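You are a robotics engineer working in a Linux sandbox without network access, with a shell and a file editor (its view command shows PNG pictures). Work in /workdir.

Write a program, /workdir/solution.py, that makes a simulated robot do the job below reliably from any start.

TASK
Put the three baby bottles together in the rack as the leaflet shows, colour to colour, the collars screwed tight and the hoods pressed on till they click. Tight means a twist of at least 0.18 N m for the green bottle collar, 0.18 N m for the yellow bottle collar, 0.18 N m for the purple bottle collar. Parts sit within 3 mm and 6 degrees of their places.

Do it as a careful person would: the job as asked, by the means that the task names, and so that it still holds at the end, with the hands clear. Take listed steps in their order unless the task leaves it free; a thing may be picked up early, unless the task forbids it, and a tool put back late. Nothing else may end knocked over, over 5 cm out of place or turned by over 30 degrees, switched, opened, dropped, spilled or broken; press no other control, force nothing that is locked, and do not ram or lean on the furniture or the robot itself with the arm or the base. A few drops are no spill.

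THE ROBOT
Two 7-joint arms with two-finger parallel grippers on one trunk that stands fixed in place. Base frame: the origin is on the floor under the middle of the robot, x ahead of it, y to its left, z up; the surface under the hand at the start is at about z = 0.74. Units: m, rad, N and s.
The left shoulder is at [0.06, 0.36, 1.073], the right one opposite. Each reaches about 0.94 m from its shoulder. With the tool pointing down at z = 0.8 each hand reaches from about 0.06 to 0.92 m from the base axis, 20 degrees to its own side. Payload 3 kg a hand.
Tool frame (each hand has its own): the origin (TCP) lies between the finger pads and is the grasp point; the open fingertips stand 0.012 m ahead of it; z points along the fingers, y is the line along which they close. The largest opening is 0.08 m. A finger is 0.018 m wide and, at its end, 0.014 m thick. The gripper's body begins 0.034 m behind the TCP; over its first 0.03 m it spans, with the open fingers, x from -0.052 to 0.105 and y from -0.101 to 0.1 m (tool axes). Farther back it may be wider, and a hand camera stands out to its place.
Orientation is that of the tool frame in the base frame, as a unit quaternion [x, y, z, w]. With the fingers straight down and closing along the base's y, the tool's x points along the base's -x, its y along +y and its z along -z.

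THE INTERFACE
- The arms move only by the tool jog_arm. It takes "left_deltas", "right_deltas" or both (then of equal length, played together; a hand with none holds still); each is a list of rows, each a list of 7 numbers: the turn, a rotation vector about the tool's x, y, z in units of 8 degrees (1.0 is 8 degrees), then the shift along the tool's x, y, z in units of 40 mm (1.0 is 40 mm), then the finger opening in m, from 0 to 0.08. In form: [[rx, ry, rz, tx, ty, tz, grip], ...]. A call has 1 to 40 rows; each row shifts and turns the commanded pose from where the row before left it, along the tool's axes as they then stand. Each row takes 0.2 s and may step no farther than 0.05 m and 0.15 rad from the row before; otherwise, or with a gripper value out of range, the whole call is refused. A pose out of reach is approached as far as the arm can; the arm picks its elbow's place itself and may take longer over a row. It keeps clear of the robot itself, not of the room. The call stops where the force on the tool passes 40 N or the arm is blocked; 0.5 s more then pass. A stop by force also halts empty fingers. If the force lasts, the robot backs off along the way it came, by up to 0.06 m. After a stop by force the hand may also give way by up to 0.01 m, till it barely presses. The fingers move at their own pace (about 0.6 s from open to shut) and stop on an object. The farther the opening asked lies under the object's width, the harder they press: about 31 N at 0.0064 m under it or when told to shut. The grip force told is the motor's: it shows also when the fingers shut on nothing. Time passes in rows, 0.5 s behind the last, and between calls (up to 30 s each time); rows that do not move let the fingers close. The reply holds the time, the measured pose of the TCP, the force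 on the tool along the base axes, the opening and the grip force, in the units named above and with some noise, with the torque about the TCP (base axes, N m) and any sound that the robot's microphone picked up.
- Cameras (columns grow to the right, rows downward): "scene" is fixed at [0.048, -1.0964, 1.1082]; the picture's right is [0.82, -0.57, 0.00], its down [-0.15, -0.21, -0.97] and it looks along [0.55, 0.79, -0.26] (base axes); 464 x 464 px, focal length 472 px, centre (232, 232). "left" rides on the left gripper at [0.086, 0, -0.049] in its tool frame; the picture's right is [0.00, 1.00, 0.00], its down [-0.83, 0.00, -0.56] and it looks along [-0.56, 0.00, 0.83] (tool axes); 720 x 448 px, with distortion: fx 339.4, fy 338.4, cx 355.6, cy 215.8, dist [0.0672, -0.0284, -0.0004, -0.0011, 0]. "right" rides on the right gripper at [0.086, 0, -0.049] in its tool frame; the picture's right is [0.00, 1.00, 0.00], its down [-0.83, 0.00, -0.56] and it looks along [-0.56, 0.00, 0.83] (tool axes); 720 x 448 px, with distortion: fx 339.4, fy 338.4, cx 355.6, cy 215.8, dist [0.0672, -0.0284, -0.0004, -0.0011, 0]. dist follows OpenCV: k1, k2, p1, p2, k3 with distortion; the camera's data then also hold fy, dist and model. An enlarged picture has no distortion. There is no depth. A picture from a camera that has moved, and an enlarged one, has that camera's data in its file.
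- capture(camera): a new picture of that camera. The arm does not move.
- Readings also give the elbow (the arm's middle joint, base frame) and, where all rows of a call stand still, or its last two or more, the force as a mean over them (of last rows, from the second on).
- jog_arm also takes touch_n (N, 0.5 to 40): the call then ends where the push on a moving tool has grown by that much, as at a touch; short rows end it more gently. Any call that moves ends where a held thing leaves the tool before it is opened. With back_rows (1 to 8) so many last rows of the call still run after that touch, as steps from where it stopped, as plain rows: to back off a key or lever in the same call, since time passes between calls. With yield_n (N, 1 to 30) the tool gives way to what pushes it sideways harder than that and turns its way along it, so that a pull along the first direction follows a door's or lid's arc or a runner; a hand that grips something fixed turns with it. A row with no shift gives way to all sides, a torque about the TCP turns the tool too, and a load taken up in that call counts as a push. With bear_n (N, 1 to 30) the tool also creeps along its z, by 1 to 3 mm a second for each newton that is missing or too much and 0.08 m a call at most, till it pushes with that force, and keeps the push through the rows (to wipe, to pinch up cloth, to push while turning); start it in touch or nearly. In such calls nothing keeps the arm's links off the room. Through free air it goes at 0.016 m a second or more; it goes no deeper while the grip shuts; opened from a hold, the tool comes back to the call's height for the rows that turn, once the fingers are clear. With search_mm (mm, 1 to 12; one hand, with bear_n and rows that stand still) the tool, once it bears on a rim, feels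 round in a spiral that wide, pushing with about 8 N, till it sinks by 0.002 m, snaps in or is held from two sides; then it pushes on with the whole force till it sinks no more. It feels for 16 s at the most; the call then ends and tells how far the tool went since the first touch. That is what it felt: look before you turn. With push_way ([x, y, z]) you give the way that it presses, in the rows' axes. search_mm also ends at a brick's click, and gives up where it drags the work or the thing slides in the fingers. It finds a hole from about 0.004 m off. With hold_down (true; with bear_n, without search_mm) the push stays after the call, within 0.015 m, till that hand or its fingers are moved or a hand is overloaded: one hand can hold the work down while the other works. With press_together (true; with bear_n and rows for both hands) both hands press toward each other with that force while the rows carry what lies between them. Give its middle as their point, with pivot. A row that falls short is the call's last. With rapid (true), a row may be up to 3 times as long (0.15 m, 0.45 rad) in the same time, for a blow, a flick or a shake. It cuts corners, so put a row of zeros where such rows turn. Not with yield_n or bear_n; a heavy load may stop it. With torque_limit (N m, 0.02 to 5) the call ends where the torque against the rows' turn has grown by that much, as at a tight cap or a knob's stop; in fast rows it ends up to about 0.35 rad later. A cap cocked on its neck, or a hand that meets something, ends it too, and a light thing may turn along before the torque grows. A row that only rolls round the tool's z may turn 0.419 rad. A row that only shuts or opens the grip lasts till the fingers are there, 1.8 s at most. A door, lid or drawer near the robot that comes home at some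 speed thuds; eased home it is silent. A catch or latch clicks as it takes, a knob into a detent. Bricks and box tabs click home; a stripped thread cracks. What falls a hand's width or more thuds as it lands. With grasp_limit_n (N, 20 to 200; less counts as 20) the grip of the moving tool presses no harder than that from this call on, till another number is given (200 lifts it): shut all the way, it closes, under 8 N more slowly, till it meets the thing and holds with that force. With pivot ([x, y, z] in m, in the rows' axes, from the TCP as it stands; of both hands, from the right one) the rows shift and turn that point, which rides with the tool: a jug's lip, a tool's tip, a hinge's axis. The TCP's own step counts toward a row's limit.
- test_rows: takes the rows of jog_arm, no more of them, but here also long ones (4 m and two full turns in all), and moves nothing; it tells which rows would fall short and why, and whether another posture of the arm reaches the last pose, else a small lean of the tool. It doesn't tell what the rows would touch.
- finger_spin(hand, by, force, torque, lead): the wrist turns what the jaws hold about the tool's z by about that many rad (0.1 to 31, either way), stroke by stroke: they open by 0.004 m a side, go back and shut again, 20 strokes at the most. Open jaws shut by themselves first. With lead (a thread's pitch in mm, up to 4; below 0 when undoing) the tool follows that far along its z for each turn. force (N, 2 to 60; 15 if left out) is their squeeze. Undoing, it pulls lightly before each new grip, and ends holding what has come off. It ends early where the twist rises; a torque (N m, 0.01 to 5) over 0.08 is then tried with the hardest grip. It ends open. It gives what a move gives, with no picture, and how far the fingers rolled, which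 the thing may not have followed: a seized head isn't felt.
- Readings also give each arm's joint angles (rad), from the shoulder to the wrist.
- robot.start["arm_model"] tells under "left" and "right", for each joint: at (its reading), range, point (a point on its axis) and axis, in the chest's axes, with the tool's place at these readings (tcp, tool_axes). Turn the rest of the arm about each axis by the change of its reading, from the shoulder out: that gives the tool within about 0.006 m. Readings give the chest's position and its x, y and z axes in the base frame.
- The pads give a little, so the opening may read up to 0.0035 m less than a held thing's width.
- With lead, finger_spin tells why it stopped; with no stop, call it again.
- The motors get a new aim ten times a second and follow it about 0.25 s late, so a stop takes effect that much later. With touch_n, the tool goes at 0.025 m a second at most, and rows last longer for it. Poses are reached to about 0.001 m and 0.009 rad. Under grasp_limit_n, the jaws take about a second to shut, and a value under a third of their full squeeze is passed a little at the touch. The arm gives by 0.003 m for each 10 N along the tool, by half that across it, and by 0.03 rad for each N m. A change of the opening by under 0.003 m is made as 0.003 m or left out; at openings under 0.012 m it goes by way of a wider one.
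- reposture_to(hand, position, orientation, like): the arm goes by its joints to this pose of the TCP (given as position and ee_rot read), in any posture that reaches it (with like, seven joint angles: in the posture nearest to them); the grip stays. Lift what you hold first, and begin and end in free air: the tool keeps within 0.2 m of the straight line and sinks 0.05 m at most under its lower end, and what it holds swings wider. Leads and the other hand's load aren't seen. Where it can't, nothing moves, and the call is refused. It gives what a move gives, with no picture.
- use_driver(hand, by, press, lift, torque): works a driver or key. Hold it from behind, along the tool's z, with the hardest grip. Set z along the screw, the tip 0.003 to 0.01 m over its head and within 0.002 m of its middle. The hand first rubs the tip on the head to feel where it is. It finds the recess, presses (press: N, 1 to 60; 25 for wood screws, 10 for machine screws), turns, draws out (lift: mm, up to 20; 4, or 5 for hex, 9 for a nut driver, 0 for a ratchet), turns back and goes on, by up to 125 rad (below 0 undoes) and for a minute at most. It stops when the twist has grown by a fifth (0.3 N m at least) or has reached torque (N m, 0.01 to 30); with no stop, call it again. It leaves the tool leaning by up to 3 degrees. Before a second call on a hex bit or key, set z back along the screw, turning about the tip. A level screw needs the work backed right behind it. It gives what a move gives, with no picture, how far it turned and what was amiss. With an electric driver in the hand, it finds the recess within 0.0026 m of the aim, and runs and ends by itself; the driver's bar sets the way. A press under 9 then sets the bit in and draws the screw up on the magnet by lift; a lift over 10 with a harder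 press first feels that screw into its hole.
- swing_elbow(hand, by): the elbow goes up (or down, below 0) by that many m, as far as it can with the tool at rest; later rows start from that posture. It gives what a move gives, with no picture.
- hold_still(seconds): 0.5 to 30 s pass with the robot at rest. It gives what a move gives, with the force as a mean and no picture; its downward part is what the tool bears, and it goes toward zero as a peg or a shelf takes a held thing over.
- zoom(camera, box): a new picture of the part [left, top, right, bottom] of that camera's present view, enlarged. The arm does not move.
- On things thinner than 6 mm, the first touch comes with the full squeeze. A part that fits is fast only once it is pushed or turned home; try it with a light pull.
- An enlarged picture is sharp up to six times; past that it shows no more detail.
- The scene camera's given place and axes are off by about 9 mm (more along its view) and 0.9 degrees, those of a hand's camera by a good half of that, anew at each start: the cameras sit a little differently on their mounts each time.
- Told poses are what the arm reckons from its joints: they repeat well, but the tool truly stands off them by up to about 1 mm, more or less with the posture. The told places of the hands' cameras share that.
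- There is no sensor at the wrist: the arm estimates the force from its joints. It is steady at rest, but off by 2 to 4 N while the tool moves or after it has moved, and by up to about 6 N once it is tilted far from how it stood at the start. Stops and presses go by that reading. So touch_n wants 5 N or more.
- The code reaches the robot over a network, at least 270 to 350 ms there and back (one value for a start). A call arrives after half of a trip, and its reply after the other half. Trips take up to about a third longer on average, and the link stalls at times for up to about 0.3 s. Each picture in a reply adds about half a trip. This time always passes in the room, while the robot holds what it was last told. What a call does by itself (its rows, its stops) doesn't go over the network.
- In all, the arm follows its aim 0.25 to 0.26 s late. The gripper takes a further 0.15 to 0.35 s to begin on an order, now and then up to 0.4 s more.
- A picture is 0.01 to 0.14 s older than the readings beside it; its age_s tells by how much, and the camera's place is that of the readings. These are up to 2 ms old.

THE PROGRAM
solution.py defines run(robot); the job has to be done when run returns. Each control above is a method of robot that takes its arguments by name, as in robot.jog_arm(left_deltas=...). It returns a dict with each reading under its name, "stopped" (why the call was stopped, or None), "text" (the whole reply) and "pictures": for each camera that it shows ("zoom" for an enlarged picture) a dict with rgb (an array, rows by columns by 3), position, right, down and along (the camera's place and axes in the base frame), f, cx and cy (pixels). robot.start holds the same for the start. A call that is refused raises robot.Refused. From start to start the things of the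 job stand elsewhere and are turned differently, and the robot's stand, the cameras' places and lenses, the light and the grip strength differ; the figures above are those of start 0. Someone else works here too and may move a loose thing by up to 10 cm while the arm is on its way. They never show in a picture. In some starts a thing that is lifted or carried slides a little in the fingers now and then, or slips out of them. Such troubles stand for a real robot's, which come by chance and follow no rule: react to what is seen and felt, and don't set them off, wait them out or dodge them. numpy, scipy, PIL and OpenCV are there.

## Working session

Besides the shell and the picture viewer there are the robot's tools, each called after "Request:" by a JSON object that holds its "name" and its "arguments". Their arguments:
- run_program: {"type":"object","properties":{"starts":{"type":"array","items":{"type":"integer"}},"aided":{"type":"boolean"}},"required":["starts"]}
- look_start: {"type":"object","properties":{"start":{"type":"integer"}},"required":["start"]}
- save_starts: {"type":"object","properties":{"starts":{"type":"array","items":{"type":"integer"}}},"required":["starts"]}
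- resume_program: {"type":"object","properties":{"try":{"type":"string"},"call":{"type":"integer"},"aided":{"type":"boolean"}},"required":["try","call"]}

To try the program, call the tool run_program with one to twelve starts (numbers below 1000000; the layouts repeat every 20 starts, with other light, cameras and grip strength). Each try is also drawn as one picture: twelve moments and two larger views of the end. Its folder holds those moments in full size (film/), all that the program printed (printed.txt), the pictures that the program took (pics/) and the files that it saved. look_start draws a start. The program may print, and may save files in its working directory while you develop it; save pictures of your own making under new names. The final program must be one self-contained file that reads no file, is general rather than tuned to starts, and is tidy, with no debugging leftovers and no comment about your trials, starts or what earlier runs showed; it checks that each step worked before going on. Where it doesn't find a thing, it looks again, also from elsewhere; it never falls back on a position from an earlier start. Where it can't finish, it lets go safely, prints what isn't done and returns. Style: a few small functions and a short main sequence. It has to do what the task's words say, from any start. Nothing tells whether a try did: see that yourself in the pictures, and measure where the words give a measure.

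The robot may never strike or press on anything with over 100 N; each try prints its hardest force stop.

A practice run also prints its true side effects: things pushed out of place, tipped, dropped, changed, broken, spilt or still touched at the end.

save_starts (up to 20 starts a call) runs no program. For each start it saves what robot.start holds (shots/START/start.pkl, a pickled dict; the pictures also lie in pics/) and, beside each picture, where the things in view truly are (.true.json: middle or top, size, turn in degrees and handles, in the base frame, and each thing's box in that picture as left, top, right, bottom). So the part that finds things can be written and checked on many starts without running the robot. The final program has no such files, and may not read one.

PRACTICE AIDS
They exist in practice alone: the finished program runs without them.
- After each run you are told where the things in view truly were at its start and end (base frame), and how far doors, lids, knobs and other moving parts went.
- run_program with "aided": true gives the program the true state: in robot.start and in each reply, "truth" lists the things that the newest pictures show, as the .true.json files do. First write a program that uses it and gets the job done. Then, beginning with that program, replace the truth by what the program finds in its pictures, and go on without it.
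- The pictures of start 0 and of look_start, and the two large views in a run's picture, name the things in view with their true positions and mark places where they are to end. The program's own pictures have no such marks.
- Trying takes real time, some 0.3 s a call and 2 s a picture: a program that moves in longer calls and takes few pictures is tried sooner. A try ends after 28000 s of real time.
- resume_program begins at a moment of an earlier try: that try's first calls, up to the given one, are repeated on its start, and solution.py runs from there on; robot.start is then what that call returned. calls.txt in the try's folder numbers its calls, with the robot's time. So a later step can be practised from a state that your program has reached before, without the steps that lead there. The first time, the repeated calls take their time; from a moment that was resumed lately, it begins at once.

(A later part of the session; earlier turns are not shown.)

```bash
cd /workdir && ls && wc -l src/*.py && cat src/10_head.py src/20_shapes.py src/30_views.py
```

```text
__pycache__
dev
mk.sh
pics
runs
shots
solution.py
src
start0
tools
view
   52 src/10_head.py
   84 src/20_shapes.py
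  169 src/30_views.py
  174 src/40_find.py
  190 src/50_arm.py
  220 src/60_plan.py
  192 src/70_job.py
  423 src/80_steps.py
   88 src/90_main.py
 1592 total
"""Assemble three baby bottles in their rack, in the order of the leaflet.

The hand cameras find every part by its colour and outline. The hand nearer to
the rack does all the fitting; the other one passes over what is out of its reach.
Lengths are in m and angles in rad, except in the drawings, which are in mm.
"""
import heapq
from collections import Counter
from contextlib import suppress
from dataclasses import dataclass, field, replace
from functools import cache
from itertools import permutations, product

import cv2
import numpy as np
from scipy.ndimage import gaussian_filter1d, maximum_filter1d
from scipy.spatial.transform import Rotation

MM, DEG = 0.001, np.pi / 180
TABLE = 0.74
COLOURS = ("green", "yellow", "purple")


# ---------------------------------------------------------------- geometry

def shift(x=0.0, y=0.0, z=0.0):
    pose = np.eye(4)
    pose[:3, 3] = x, y, z
    return pose


def turn(x=0.0, y=0.0, z=0.0):
    pose = np.eye(4)
    pose[:3, :3] = Rotation.from_rotvec([x, y, z]).as_matrix()
    return pose


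def moved(pose, points):
    return np.asarray(points) @ pose[:3, :3].T + pose[:3, 3]


def heading(vector):
    return np.arctan2(vector[1], vector[0])


def wrapped(angle, period=2 * np.pi):
    return (angle + period / 2) % period - period / 2


def ramp(value, zero, one):
    return np.clip((value - zero) / (one - zero), 0, 1)


# ---------------------------------------------------------------- drawings (mm)
# A shape is a list of (paint, convex pieces); paint None is the thing's own colour.
# A piece of four corners is a patch, seen only from the side where they run anticlockwise.

def round_piece(*circles, sides=32, y=0.0):
    """Convex body of revolution through (radius, height) circles."""
    angles = np.linspace(0, 2 * np.pi, sides, endpoint=False)
    return np.array([[r * np.cos(a), y + r * np.sin(a), z] for r, z in circles for a in angles]) * MM


def box(xs, ys, zs):
    return np.array(list(product(xs, ys, zs))) * MM


def sectors(corners, count):
    """Pieces that sweep the (radius, height) corners once round the axis."""
    step = 2 * np.pi / count
    return [np.array([[r * np.cos(a), r * np.sin(a), z]
                      for a, order in ((k * step, -1), (k * step + step, 1)) for r, z in corners[::order]]) * MM
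            for k in range(count)]


def handle_ring():
    legs = [[(25, 44), (25, 49.5), (37.7, 44), (40.2, 49.5)], [(37.7, 44), (40.2, 49.5), (44.5, 39), (50.5, 41)],
            [(44.5, 41), (50.5, 41), (46.3, 24.5), (52.3, 24.5)], [(46.3, 24.5), (52.3, 24.5), (44, 0), (50, 0)]]
    return sectors([(19, 44), (26, 44), (26, 50), (19, 50)], 24) + [
        np.array([[side * x, y, z] for x, z in leg for y in (-10, 10)]) * MM for leg in legs for side in (-1, 1)]


HOLES = (-125, 0, 125)
SHAPES = {
    "bottle": [(None, sectors([(28.1, 66.2), (28.1, 82)], 32)),
               ("clear", [round_piece((25, 0), (28, 3), (28, 86), (22, 98)), round_piece((18, 98), (18, 118))])],
    "ring": [(None, handle_ring())],
    "straw": [(None, [round_piece((3.5, 0), (3.5, 60)), round_piece((3.5, 59.5), (15.2, 73.5), (15.2, 85.5)),
                      round_piece((18.3, 85.5), (18.3, 87.5)), round_piece((6, 87.5), (6, 99))])],
    "teat": [(None, [round_piece((18.3, 0), (18.3, 2)), round_piece((14.4, 2), (14.4, 12), (5.6, 23)),
                     round_piece((5, 23), (6, 33), (4.5, 36.5), (1, 38))])],
    "collar": [(None, [round_piece((24, 0), (24, 12)), round_piece((21.5, 12), (21.5, 19), (20.5, 20))])],
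    "hood": [(None, [round_piece((23.7, 0), (22.9, 35.3), (11.9, 48))])],
    "rack": [("wood", [box((-53.5, 42.5), (-180, 180), (0, 30))]),
             ("hole", [round_piece((28.8, 30), y=y) for y in HOLES])],
    "stand": [("white", [box((-28, 28), (-80, 80), (0, 40))])],
    "leaflet": [("print", [np.vstack([box((x, x + 3), (-210, 210), (x * 1.73,)) for x in (foot, foot + 15)])
                           for foot in range(0, 150, 15)])],
}
SHAPES["seated straw"] = [(None, SHAPES["straw"][0][1][2:])]
SHAPES["capped teat"] = [(None, [round_piece((14.4, 4), (14.4, 12), (5.6, 23)), SHAPES["teat"][0][1][2]])]
SHAPES["tags"] = [(None, [box((x - 13, x + 13), (y - 30, y + 30), (5, 31)) for x in (-43, 32) for y in HOLES])]
MIDDLE = {"bottle": 59, "ring": 25, "straw": 49.5, "teat": 19, "collar": 10, "hood": 24}
# Ways to rest on the table, as turns about the part's x and y in degrees.
RESTS = {"bottle": [(0, 0), (0, 90)], "ring": [(0, 0), (0, 180), (70, 0)], "straw": [(0, 80)],
         "teat": [(0, 0), (0, 112)], "collar": [(0, 0), (0, 180), (0, 90)], "hood": [(0, 0), (0, 180), (0, 92)]}


def finger_pieces(opening):
    """The two fingers in the tool frame."""
    section = [(0, 12), (0, -6), (14, 12), (27, -21), (27, -34), (11, -34)]
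    return [np.array([[x, side * (opening / 2 / MM + y), z] for y, z in section for x in (-10, 10)]) * MM
            for side in (-1, 1)]


@dataclass(eq=False)
class Thing:
    kind: str
    colour: str = None
    pose: np.ndarray = field(default_factory=shift)
    askew: bool = False  # it leans or lies on something other than the table

    def __str__(self):
        return f"{self.colour} {self.kind}"

    def corners(self):
        return moved(self.pose, np.vstack([piece for _, pieces in SHAPES[self.kind] for piece in pieces]))

    def middle(self):
        return moved(self.pose, [0, 0, MIDDLE.get(self.kind, 0) * MM])

    def top(self):
        return self.corners()[:, 2].max()

    def lean(self):
        return np.arccos(np.clip(self.pose[2, 2], -1, 1))

# ---------------------------------------------------------------- pictures

def paint_maps(rgb):
    """For each paint, how surely each pixel shows it (0 to 1)."""
    level = np.log(rgb + 8)
    red, blue = level[..., 0] - level[..., 1], level[..., 2] - level[..., 1]
    brown = (red > 0.08) & (red < 0.4) & (blue > -0.3) & (blue < -0.08)
    table = np.median(rgb[brown] if brown.mean() > 0.01 else rgb.reshape(-1, 3), axis=0) + 1
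    warmth = (rgb[..., 1] - rgb[..., 2] - table[1] + table[2]) / table[1]
    maps = {"green": ramp(red, -0.03, -0.3) * ramp(blue, 0.05, -0.08),
            "yellow": ramp(blue, -0.45, -0.7) * ramp(red, -0.2, -0.05),
            "purple": ramp(blue, 0.1, 0.3) * ramp(red, -0.08, 0.04),
            "blue": ramp(red, -0.05, -0.3) * ramp(blue, -0.06, 0.04),
            "wood": ramp(warmth, 0.02, 0.22),
            "clear": ramp(blue - red - np.log((table[2] + 8) / (table[0] + 8)), 0.04, 0.26)}
    maps["beige"] = maps["wood"] * (1 - maps["yellow"]) * ramp(red, -0.05, 0.03)
    maps["yellow"] = np.maximum(maps["yellow"], 0.38 * maps["beige"])  # glare makes yellow pale
    maps["white"] = ramp(blue - red, -0.25, -0.1) * ramp(rgb[..., 2] / table[2], 1.1, 1.6)
    maps["print"] = np.maximum.reduce([maps[name] for name in ("white", "wood", "green", "purple")])
    maps["hole"] = 1 - maps["wood"]
    return {name: image.astype(np.float32) for name, image in maps.items()}


class View:
    """One undistorted picture of a hand camera. `eye.pose` is how that camera sits on its mount."""

    def __init__(self, picture, eye, tool, opening):
        self.eye, self.f, self.centre = eye, picture["f"], np.array([picture["cx"], picture["cy"]]) - 0.5
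        lens = np.array([[self.f, 0, self.centre[0]], [0, self.f, self.centre[1]], [0, 0, 1]])
        real = lens.copy()
        real[1, 1] = picture.get("fy", self.f)
        rgb = cv2.GaussianBlur(np.asarray(picture["rgb"], np.float32), (0, 0), 0.7)
        self.shape = rgb.shape[:2]
        grid = cv2.initUndistortRectifyMap(real, np.array(picture.get("dist", np.zeros(5)), float), None, lens,
                                           self.shape[::-1], cv2.CV_32FC1)
        rgb = cv2.remap(rgb, *grid, cv2.INTER_LINEAR, borderMode=cv2.BORDER_REPLICATE)
        self.paint, self.tones = paint_maps(rgb), rgb @ np.float32([[1, 0, 0.05], [-1, -1, 0.05], [0, 1, 0.05]])
        self.told = shift(*picture["position"])
        axes = np.column_stack([picture[name] for name in ("right", "down", "along")])
        self.told[:3, :3] = Rotation.from_matrix(axes).as_matrix()
        inside = cv2.remap(np.ones(self.shape, np.float32), *grid, cv2.INTER_LINEAR) > 0.99
        fingers = self.silhouette(finger_pieces(opening), tool)[0]
        self.open = (inside & (cv2.dilate(fingers, np.ones((eye.blur, eye.blur))) == 0)).astype(np.float32)

    def camera(self):
        return self.told @ self.eye.pose

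    def project(self, points):
        """Pixels and depths of points of the base frame."""
        camera = self.camera()
        local = (points - camera[:3, 3]) @ camera[:3, :3]
        depth = local[..., 2]
        return self.centre + self.f * local[..., :2] / np.maximum(depth, 0.02)[..., None], depth

    def point_at(self, pixel, height):
        """Where the ray through a pixel comes down to a height."""
        camera = self.camera()
        ray = camera[:3, :3] @ [*((pixel - self.centre) / self.f), 1]
        return camera[:3, 3] + ray * (height - camera[2, 3]) / min(ray[2], -0.05)

    @staticmethod
    def sample(image, pixels):
        pixels = pixels.astype(np.float32)
        return cv2.remap(image, pixels[..., 0], pixels[..., 1], cv2.INTER_LINEAR)

    def silhouette(self, pieces, pose):
        """Mask of some pieces, and the corners (base frame) round the outline of each."""
        points = moved(pose, np.vstack(pieces))
        pixels, depth = self.project(points)
        mask, loops, end = np.zeros(self.shape, np.uint8), [], 0
        for piece in pieces:
            start, end = end, end + len(piece)
            flat = pixels[start:end].astype(np.float32)
            if depth[start:end].min() < 0.02 or (len(piece) == 4 and cv2.contourArea(flat, oriented=True) > 0):
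                continue
            hull = cv2.convexHull(flat, returnPoints=False)[:, 0]
            cv2.fillConvexPoly(mask, np.round(flat[hull] * 16).astype(np.int32), 1, shift=4)
            loops.append(points[start + hull])
        return mask, loops

    def cover(self, thing, groups=slice(None)):
        return self.silhouette([p for _, pieces in SHAPES[thing.kind][groups] for p in pieces], thing.pose)[0]

    def hide(self, thing):
        self.open[cv2.dilate(self.cover(thing), np.ones((9, 9))) > 0] = 0

    def outline(self, pieces, pose):
        """Points about 3 pixels apart along the outline, with their pixels and outward normals."""
        mask, loops = self.silhouette(pieces, pose)
        if not mask.any():
            return np.zeros((0, 3)), np.zeros((0, 2)), np.zeros((0, 2))
        first, second = np.vstack(loops), np.vstack([np.roll(loop, -1, axis=0) for loop in loops])
        along = self.project(second)[0] - self.project(first)[0]
        length = np.linalg.norm(along, axis=1) + 1e-6
        ends = np.cumsum(length)
        marks = np.arange(1e-3, ends[-1], 3.0)
        edge = np.searchsorted(ends, marks)
        points = second[edge] + (first - second)[edge] * ((ends[edge] - marks) / length[edge])[:, None]
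        pixels, normals = self.project(points)[0], along[edge, ::-1] * [1, -1] / length[edge, None]
        outer = self.sample(mask.astype(np.float32), (pixels + 2 * normals)[None])[0] < 0.4
        return points[outer], pixels[outer], normals[outer]

    def edges(self, thing, reach, faint=True):
        """For the outline points in sight: point, normal, pixels out to the nearest edge and its strength.

        Also the share of the outline that is in sight. `faint` takes in the outline of clear plastic."""
        steps, found, total = np.arange(-reach - 3, reach + 3.01, 0.25), [np.zeros((0, 7))], 1
        for paint, pieces in (group for group in SHAPES[thing.kind] if faint or group[0] != "clear"):
            points, pixels, normals = self.outline(pieces, thing.pose)
            total += len(points)
            if len(points):
                lines = pixels[:, None] + steps[:, None] * normals[:, None]
                profile = self.sample(self.paint[paint or thing.colour], lines)
                drop = -gaussian_filter1d(profile, 4, order=1, mode="nearest")[:, 12:-12] * 11
                best = np.argmax(drop * (1 - 0.3 * (steps[12:-12] / reach) ** 2), axis=1)
                strength = ramp(drop[np.arange(len(best)), best], 0.08, 0.45)
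                contrast = np.linalg.norm(gaussian_filter1d(self.sample(self.tones, lines), 3, 1, 1), axis=2)[:, 12:-12]
                best = np.argmax(contrast * (abs(np.arange(drop.shape[1]) - best[:, None]) <= 7), axis=1)
                clear = self.sample(self.open, lines[:, 8:-8:4]).min(axis=1) > 0.99
                found.append(np.column_stack([points, normals, steps[12 + best], strength])[clear])
        found = np.vstack(found)
        return found[:, :3], found[:, 3:5], found[:, 5], found[:, 6], len(found) / total

    def support(self, thing):
        """Share of the outline in sight that lies on an edge, and the share that is in sight."""
        _, _, offset, strength, seen = self.edges(thing, 3)
        return (np.mean(strength * ramp(abs(offset), 2.5, 1.25)) if seen else 0.0), seen


@dataclass(eq=False)
class Eye:
    pose: np.ndarray = field(default_factory=shift)
    blur: int = 41  # pixels by which the fingers may show off their drawing


def fit(views, unknowns, reaches=(8, 5, 3, 2)):
    """Move things and camera mounts until the outlines lie on the edges of the pictures.

    unknowns maps each to (frame, spread): it may shift along and turn about the axes
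    of that frame by about the six spreads. The frame of a mount is the camera's own."""
    slot = {item: slice(6 * k, 6 * k + 6) for k, item in enumerate(unknowns)}
    spread = np.concatenate([spread for _, spread in unknowns.values()])
    begin, change = {item: item.pose for item in unknowns}, np.zeros(len(spread))

    def leverage(frame, points, pull):
        return np.hstack([pull @ frame[:3, :3], np.cross(points - frame[:3, 3], pull) @ frame[:3, :3]])

    for reach in np.repeat(reaches, 2):
        normal, right = np.eye(len(spread)), -change.copy()
        for view, thing in product(views, [item for item in unknowns if isinstance(item, Thing)]):
            points, normals, offset, strength, seen = view.edges(thing, reach, faint=False)
            camera, (pixels, depth) = view.camera(), view.project(points)
            slope = np.column_stack([normals * view.f, -np.sum(normals * (pixels - view.centre), axis=1)])
            pull = slope / depth[:, None] @ camera[:3, :3].T
            rows = np.zeros((len(points), len(spread)))
            rows[:, slot[thing]] = leverage(unknowns[thing][0], points, pull)
            if view.eye in slot:
                rows[:, slot[view.eye]] = -leverage(camera, points, pull)
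            rows *= spread
            weighted = rows.T * (0.25 * ramp(seen, 0.15, 0.3) * strength / (1 + (2 * offset / reach) ** 2))
            normal += weighted @ rows
            right += weighted @ offset
        change += np.linalg.solve(normal, right)
        for item, (frame, _) in unknowns.items():
            step = (change * spread)[slot[item]]
            step = shift(*step[:3]) @ turn(*step[3:])
            item.pose = begin[item] @ step if frame is None else frame @ step @ np.linalg.inv(frame) @ begin[item]
```

```bash
cd /workdir && cat src/40_find.py src/50_arm.py
```

```text
# ---------------------------------------------------------------- finding things

MOUNT_SPREAD = np.array([5 * MM, 5 * MM, 8 * MM] + [0.6 * DEG] * 3)
WORK_AREA = (0.2, -0.95), (1.05, 0.95)
# The plan by which each fixture is found: its height, front, back (None if hidden) and half length in mm.
FIXTURES = {"rack": (30, -53.5, 42.5, 180), "leaflet": (0, 0, None, 210), "stand": (40, -28, 28, 80)}
PARTS = [(kind, colour) for kind in ("bottle", "ring", "collar", "hood") for colour in COLOURS]
PARTS += [("straw", "blue"), ("teat", "beige")] * 3


def freedom(thing, doubt=0.01):
    """How a resting thing may be off its supposed pose, for fit()."""
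    frame = shift(*thing.middle()) @ turn(z=heading(thing.pose[:3, 2]))
    if thing.askew:
        return frame, np.array([doubt / 3] * 3 + [6 * DEG] * 3)
    lying = abs(thing.pose[2, 2]) < 0.9
    rocks, spins = lying and thing.kind in ("straw", "ring", "teat"), lying or thing.kind in ("ring", *FIXTURES)
    return frame, np.array([doubt, doubt, rocks * MM, 0, rocks * 2 * DEG, spins * 20 * DEG])


def find_fixture(kind, views, known):
    """Match a fixture to the plan that the pictures give at its height. All stand near the first one."""
    height, front, back, half = FIXTURES[kind]
    cell = 4
    xs, ys = (np.arange(low, high + 0.1, cell * MM) for low, high in zip(*WORK_AREA))
    grid = np.stack(np.meshgrid(xs, ys, TABLE + height * MM, indexing="ij"), axis=-1)[:, :, 0]
    count, total = np.zeros((2, *grid.shape[:2]), np.float32)
    for view in views:
        pixels, sight = view.project(grid)[0], view.open.copy()
        for thing in known:
            sight[view.cover(thing) > 0] = 0
        count += view.sample(sight, pixels)
        total += view.sample(sight * view.paint[SHAPES[kind][0][0]], pixels)
    near = np.linalg.norm(grid - known[0].middle(), axis=-1) < 0.5 if known else 1
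    plan, matches, (x, y) = total / (count + 0.3), [], np.mgrid[-65:66, -65:66] * cell
    for yaw in np.arange(-90, 90, 3) * DEG:
        across, along = x * np.cos(yaw) + y * np.sin(yaw), y * np.cos(yaw) - x * np.sin(yaw)
        beyond = np.maximum.reduce([front - across, across - (back or np.inf), abs(along) - half])
        band = (abs(beyond) < 25) & (across < (back or 25) + 25)
        inner, outer = band & (beyond < 0), band & (beyond > 0)
        match = near * cv2.filter2D(plan, -1, inner / inner.sum() - outer / outer.sum())
        best = np.unravel_index(match.argmax(), match.shape)
        matches.append((match[best], *grid[best][:2], yaw))
    score, x, y, yaw = max(matches)
    thing = Thing(kind, None, shift(x, y, TABLE) @ turn(z=yaw))
    fit(views, {thing: freedom(thing)}, (12, 8, 5))
    return thing, score


def either_way(rack):
    """The two poses of the rack that have the same outline."""
    return rack.pose, rack.pose @ shift(-11 * MM) @ turn(z=np.pi)


def blobs(view, paint, known):
    """Masks of the patches of one paint that no known thing accounts for. `known` starts with the rack and may grow."""
    mask = cv2.morphologyEx((view.paint[paint] * view.open > 0.5).astype(np.uint8), cv2.MORPH_OPEN, np.ones((3, 3)))
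    tried, tags = np.zeros_like(mask), view.cover(replace(known[0], kind="tags"))
    while True:
        free = mask & ~tried
        for thing in known:
            if thing.colour == paint or paint == "beige" or thing.kind == "leaflet":
                free &= ~cv2.dilate(view.cover(thing), np.ones((7, 7)))
        count, labels, stats, centres = cv2.connectedComponentsWithStats(free)
        for k in np.argsort(-stats[1:, cv2.CC_STAT_AREA]) + 1:
            place = view.point_at(centres[k], TABLE + 0.02)
            area = stats[k, cv2.CC_STAT_AREA] * (view.project(place)[1] / view.f / MM) ** 2
            if 250 < area < 9000 and np.all(place[:2] > WORK_AREA[0]) and np.all(place[:2] < WORK_AREA[1]):
                blob, before = (labels == k).astype(np.uint8), len(known)
                if np.mean(tags[blob > 0]) < 0.8:
                    yield blob
                if len(known) > before:
                    break
                tried |= blob
        else:
            return


def centroid(mask):
    moments = cv2.moments(mask, True)
    return np.array([moments["m10"], moments["m01"]]) / max(moments["m00"], 1)


def guess(kind, colour, rest, view, blob):
    """The part in one way of resting, placed and turned to cover a blob best; and how well it does."""
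    thing = Thing(kind, colour, turn(rest[0] * DEG, rest[1] * DEG))
    thing.pose = shift(*-thing.middle()[:2], TABLE - thing.corners()[:, 2].min()) @ thing.pose
    resting, aim, height, trials = thing.pose, centroid(blob), thing.middle()[2], []
    symmetric = rest in ((0, 0), (0, 180))
    place, sight = view.point_at(aim, height), view.open.astype(np.uint8)
    for yaw in np.arange(0, 180 if symmetric else 360, 15) * DEG if kind == "ring" or not symmetric else (0, 0):
        for again in (True, False):
            thing.pose = shift(*place[:2]) @ turn(z=yaw) @ resting
            mask = view.cover(thing, slice(1)) & sight
            if again and mask.any():
                place = place + view.point_at(aim, height) - view.point_at(centroid(mask), height)
        trials.append((cv2.countNonZero(mask & blob) / cv2.countNonZero(mask | blob), thing.pose))
    overlap, thing.pose = max(trials, key=lambda trial: trial[0])
    return thing, overlap


def tumbled(kind, colour, view, blob, views, count=1200):
    """Poses at any angle and height in which a part fills a blob and lies within its colour in all pictures."""
    random, pieces = np.random.default_rng(0), SHAPES[kind][0][1]
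    marks = np.array([random.dirichlet(np.full(len(piece), 1 / len(piece))) @ piece for piece in (pieces * 48)[:48]])
    centre, marks = marks.mean(axis=0), marks - marks.mean(axis=0)
    rim = random.choice(np.argwhere(blob > cv2.erode(blob, None))[:, ::-1], 30)
    turns = Rotation.random(count, random)
    places = np.array([view.point_at(pixel, TABLE + random.uniform(0, 0.14)) for pixel in random.choice(rim, count)])
    places -= turns.apply(random.choice(marks, count))
    gaps = [cv2.distanceTransform(np.uint8(seen.paint[colour] * seen.open < 0.4), cv2.DIST_L2, 3) for seen in views]
    for noise in np.geomspace(1, 0.1, 12):
        turns = Rotation.from_rotvec(random.normal(0, noise * 20 * DEG, (count, 3))) * turns
        places = places + random.normal(0, noise * 6 * MM, (count, 3))
        points = places[:, None] + marks @ turns.as_matrix().transpose(0, 2, 1)
        within = np.mean([seen.sample(np.exp(-gap / (12 * noise)), seen.project(points)[0]) * (points[..., 2] > TABLE)
                          for seen, gap in zip(views, gaps)], axis=(0, 2))
        pixels = view.project(points)[0] @ [1, 1j]
        filled = np.mean(ramp(abs(pixels[:, :, None] - rim @ [1, 1j]).min(axis=1), 25, 5), axis=1)
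        best = np.argsort(-within * filled)[:count // 10].repeat(10)
        turns, places = turns[best], places[best]
    for k, flip in product((0, count // 4), (0, np.pi)):
        yield shift(*places[k]) @ turn(*turns[k].as_rotvec()) @ turn(y=flip) @ shift(*-centre)


def agreement(thing, views):
    """How well the best three pictures bear out a thing's outline."""
    best = sorted((pair for pair in (view.support(thing) for view in views) if pair[1] > 0.4), key=np.prod)[-3:]
    return sum(map(np.prod, best)) / max(0.7, sum(seen for _, seen in best))


def absent(thing, views):
    """Whether the pictures show the place of a thing without its colour."""
    shares = []
    for view in views:
        mask = view.cover(thing, slice(1)) * view.open
        if mask.sum() > 60:
            shares.append(np.sum(mask * view.paint[thing.colour]) / mask.sum())
    return bool(shares) and max(shares) < 0.25


def identify(kinds, colour, blob, view, views, any_way):
    """The part that explains a blob best, and its agreement with the pictures."""
    def rated(thing):
        fit([view], {thing: freedom(thing)}, (6, 3))
        fit(views, {thing: freedom(thing)}, (5, 2))
        score, filled = agreement(thing, views), np.mean(cv2.dilate(view.cover(thing), None)[blob > 0])
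        return score + filled - 0.1 * thing.askew, score, thing

    guesses = [guess(kind, colour, rest, view, blob) for kind in kinds for rest in RESTS[kind][:None if any_way else 1]]
    found = [(0.0, 0.0, None)] + [rated(thing) for thing, overlap in guesses if overlap > 0.35]
    if any_way and max(rating[0] for rating in found) < 1.8:
        found += [rated(Thing(kind, colour, pose, askew=True))
                  for kind in kinds for pose in tumbled(kind, colour, view, blob, views)]
    if DEBUG and len(found)>1: print(colour, view.point_at(centroid(blob), TABLE+.02).round(3), [(t.kind, 'A'*t.askew, int(t.lean()/DEG), float(round(r, 2)), float(round(s, 2))) for r, s, t in sorted(found[1:], key=lambda p:-p[0])[:4]])
    return max(found, key=lambda rating: rating[0])[1:]


def find_parts(wanted, views, known, sure, any_way):
    """Look for the wanted (kind, colour) parts among what the known things don't account for."""
    wanted, things = list(wanted), list(known)
    for view, colour in product(views, sorted({colour for _, colour in wanted})):
        for blob in blobs(view, colour, things):
            if all(paint != colour for _, paint in wanted):
                break
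            kinds = sorted({kind for kind, paint in (wanted if any_way else PARTS) if paint == colour})
            score, thing = identify(kinds, colour, blob, view, views, any_way)
            if score > sure and (thing.kind, colour) in wanted and all(
                    np.linalg.norm(thing.middle() - other.middle()) > 0.008 for other in things):
                things.append(thing)
                wanted.remove((thing.kind, colour))
    return things[len(known):]
DEBUG=0


# ---------------------------------------------------------------- the arms
# A stance is (x, y, z, yaw, tilt, bank) of the tool. With the angles at 0 the fingers point down and the
# camera is on the robot's side. Tilt swings the fingers away from the camera; bank lifts one of them.

UP = np.array([0, 0, 1.0, 0, 0, 0])
HIGH = TABLE + 0.38  # above everything on the table
WIDE_OPEN = 0.08


class Trouble(Exception):
    """A step didn't work as it should."""


class Dropped(Trouble):
    """A held part left the fingers."""


class FellShort(Trouble):
    """An arm didn't get all the way."""


def stance_at(place, yaw, tilt=0.0):
    return np.array([*place, yaw, tilt, 0])


def tool_pose(stance):
    pose = shift(*stance[:3])
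    pose[:3, :3] = Rotation.from_euler("ZXY", [stance[3], stance[5], np.pi - stance[4]]).as_matrix()
    return pose


def stance_of(tool, near_yaw=0.0):
    yaw = near_yaw + wrapped(heading(tool[:3, 1]) - np.pi / 2 - near_yaw)
    return np.array([*tool[:3, 3], yaw, np.arctan2(-tool[2, 0], -tool[2, 2]), np.arcsin(tool[2, 1])])


class Arm:
    def __init__(self, robot, name):
        self.robot, self.name, self.side = robot, name, 1 if name == "left" else -1
        model = robot.start["arm_model"][name]
        self.shoulder, self.roll_range = np.add(robot.start["chest position"], model["point"][0]), model["range"][6]
        self.home = stance_at((0.36, self.side * 0.58, HIGH), 0)
        self.reply, self.opening, self.eye = robot.start, WIDE_OPEN, Eye()
        self.hold, self.clicked = None, False

    def read(self, what):
        return np.array(self.reply[f"{self.name}_{what}"])

    def grips(self):
        return self.read("gripper_width") > 0.003 and self.read("gripper_force") > 1.5

    def tool(self):
        return shift(*self.read("position")) @ turn(*Rotation.from_quat(self.read("ee_rot")).as_rotvec())

    def stance(self):
        tool = self.tool()
        return stance_of(tool, heading(tool[:3, 3] - self.shoulder) + self.side * self.read("joint angles")[6])

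    def yaw_range(self, position):
        """Between which yaws the wrist can roll with the tool at a position."""
        rolls = np.sort(self.side * np.array(self.roll_range)) + [0.2, -0.2]
        return heading(position[:3] - self.shoulder) + rolls

    def strain(self, stance):
        """How awkward a stance is by the arm's stretch and sweep and the wrist's roll and bend; infinite out of reach."""
        tool = tool_pose(stance)
        flange = moved(tool, [0, 0, -0.207]) - self.shoulder
        across = flange - flange @ tool[:3, 2] * tool[:3, 2]
        wrist = flange - 0.088 * across / np.linalg.norm(across)
        span, bearing = np.linalg.norm(wrist), heading(flange)
        low, high = self.yaw_range(flange + self.shoulder)
        if not (0.213 < span < 0.715 and low < stance[3] < high):
            return np.inf
        forearm = np.arccos((span ** 2 + 0.0476) / (0.786 * span)) - np.arcsin(wrist[2] / span) + 12 * DEG
        bend = np.arctan2(-tool[2, 2], tool[:2, 2] @ [np.cos(bearing), np.sin(bearing)]) - forearm
        return (30 * max(0, span - 0.69, 0.235 - span) + 2 * max(0, -self.side * bearing - 0.7)
                + 0.15 * abs(stance[3] - bearing) + 8 * max(0, -18 * DEG - bend))

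    def rows(self, stances, step, spin):
        tool, last, rows = self.tool(), self.stance(), []
        for goal in stances:
            change = goal - last
            count = int(np.ceil(max(np.linalg.norm(change[:3]) / step, np.linalg.norm(change[3:]) / spin, 1)))
            for share in np.arange(1, count + 1) / count:
                after = tool_pose(last + share * change)
                row = np.linalg.inv(tool) @ after
                rows.append([*Rotation.from_matrix(row[:3, :3]).as_rotvec() / (8 * DEG), *row[:3, 3] / 0.04])
                tool = after
            last = goal
        return rows

    def deltas(self, rows):
        return {f"{self.name}_deltas": [[*map(float, row), float(self.opening)] for row in rows]}

    def reaches(self, *stances):
        return "fall short" not in self.robot.test_rows(**self.deltas(self.rows(stances, 0.2, 0.6)))["text"]

    def jog(self, rows, **options):
        """Play rows; tells whether they ran to their end."""
        for first in range(0, len(rows), 40):
            self.reply = self.robot.jog_arm(**self.deltas(rows[first:first + 40]), **options)
            self.clicked |= "snap" in self.reply["text"]
            if self.hold:
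                self.hold.part.pose = self.tool() @ self.hold.grip
                if not self.grips():
                    raise Dropped(f"the {self.hold.part} left the fingers")
            if self.reply["stopped"]:
                return False
        return True

    def move(self, *stances):
        """Go through stances in free air."""
        for _ in range(3):
            if not self.jog(self.rows(stances, 0.048, 0.125)):
                raise Trouble(f"the {self.name} arm was stopped: {self.reply['stopped']}")
            error = self.stance() - stances[-1]
            if np.linalg.norm(error[:3]) < 3 * MM and np.linalg.norm(error[3:]) < DEG:
                return
            stances = stances[-1:]
        raise FellShort(f"the {self.name} arm fell short")

    def slide(self, steps, **options):
        """Shift the tool by some short vectors of the base frame, one to a row."""
        return self.jog([[0, 0, 0, *step / 0.04] for step in steps @ self.tool()[:3, :3]], **options)

    def nudge(self, vector, step=0.02, **options):
        count = int(np.ceil(max(np.linalg.norm(vector) / step, 1)))
        return self.slide(np.tile(vector, (count, 1)) / count, **options)

    def roll(self, angle, step=0.4, **options):
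        """Turn the tool about its own axis, clockwise as seen from above."""
        count = int(np.ceil(max(abs(angle) / step, 1)))
        return self.jog([[0, 0, angle / count / (8 * DEG), 0, 0, 0]] * count, **options)

    def twist(self, step):
        """Roll on in four steps; tells the mean torque against that, with the reading's bias."""
        readings = []
        for _ in range(4):
            self.roll(step)
            readings.append(self.read("moment")[2])
        return np.mean(readings)

    def wait(self, rows=1, **options):
        return self.jog([[0] * 6] * rows, **options)

    def ease_off(self):
        """Rise until the tool no longer pushes down."""
        for _ in range(5):
            push = self.read("ft_force")[2]
            if push > 4:
                self.nudge([0, 0, push / 2800])

    def bear_down(self, push):
        """Sink or rise until the tool pushes down with about a force."""
        for _ in range(4):
            lack = push - self.read("ft_force")[2]
            if abs(lack) > 2.5:
                self.nudge([0, 0, -np.clip(lack / 3300, -3 * MM, 2.4 * MM)], step=0.6 * MM)

    def shut(self, opening=0.0, squeeze=200):
        """Close the jaws; tells how wide they stay on something, in mm."""
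        if opening:
            self.open(opening + 7 * MM)
        self.opening = opening
        if not self.wait(grasp_limit_n=squeeze):
            self.wait()
        return self.grips() * float(self.read("gripper_width")) / MM

    def open(self, opening):
        self.hold, self.opening = None, opening
        self.wait()

    def release(self, opening, dip=0.0):
        """Open the jaws without dragging a part that a fingertip rests on. A dip frees a rim from the pads' ribs."""
        with suppress(Dropped):
            self.ease_off()
        self.open(min(opening, self.read("gripper_width") + 6 * MM))
        self.slide(np.outer([-dip, 0, dip + 4 * MM], [0, 0, 1]))
        self.open(opening)

    def let_go(self, opening, dip=0.0):
        """Open the jaws and draw them away, first along the fingers."""
        self.release(opening, dip)
        self.slide(np.array([-0.013 * self.tool()[:3, 2]] * 2 + [[0, 0, 0.013]] * 2))

    def look(self):
        picture = self.robot.capture(camera=self.name)["pictures"][self.name]
        return View(picture, self.eye, self.tool(), float(self.read("gripper_width")))
```

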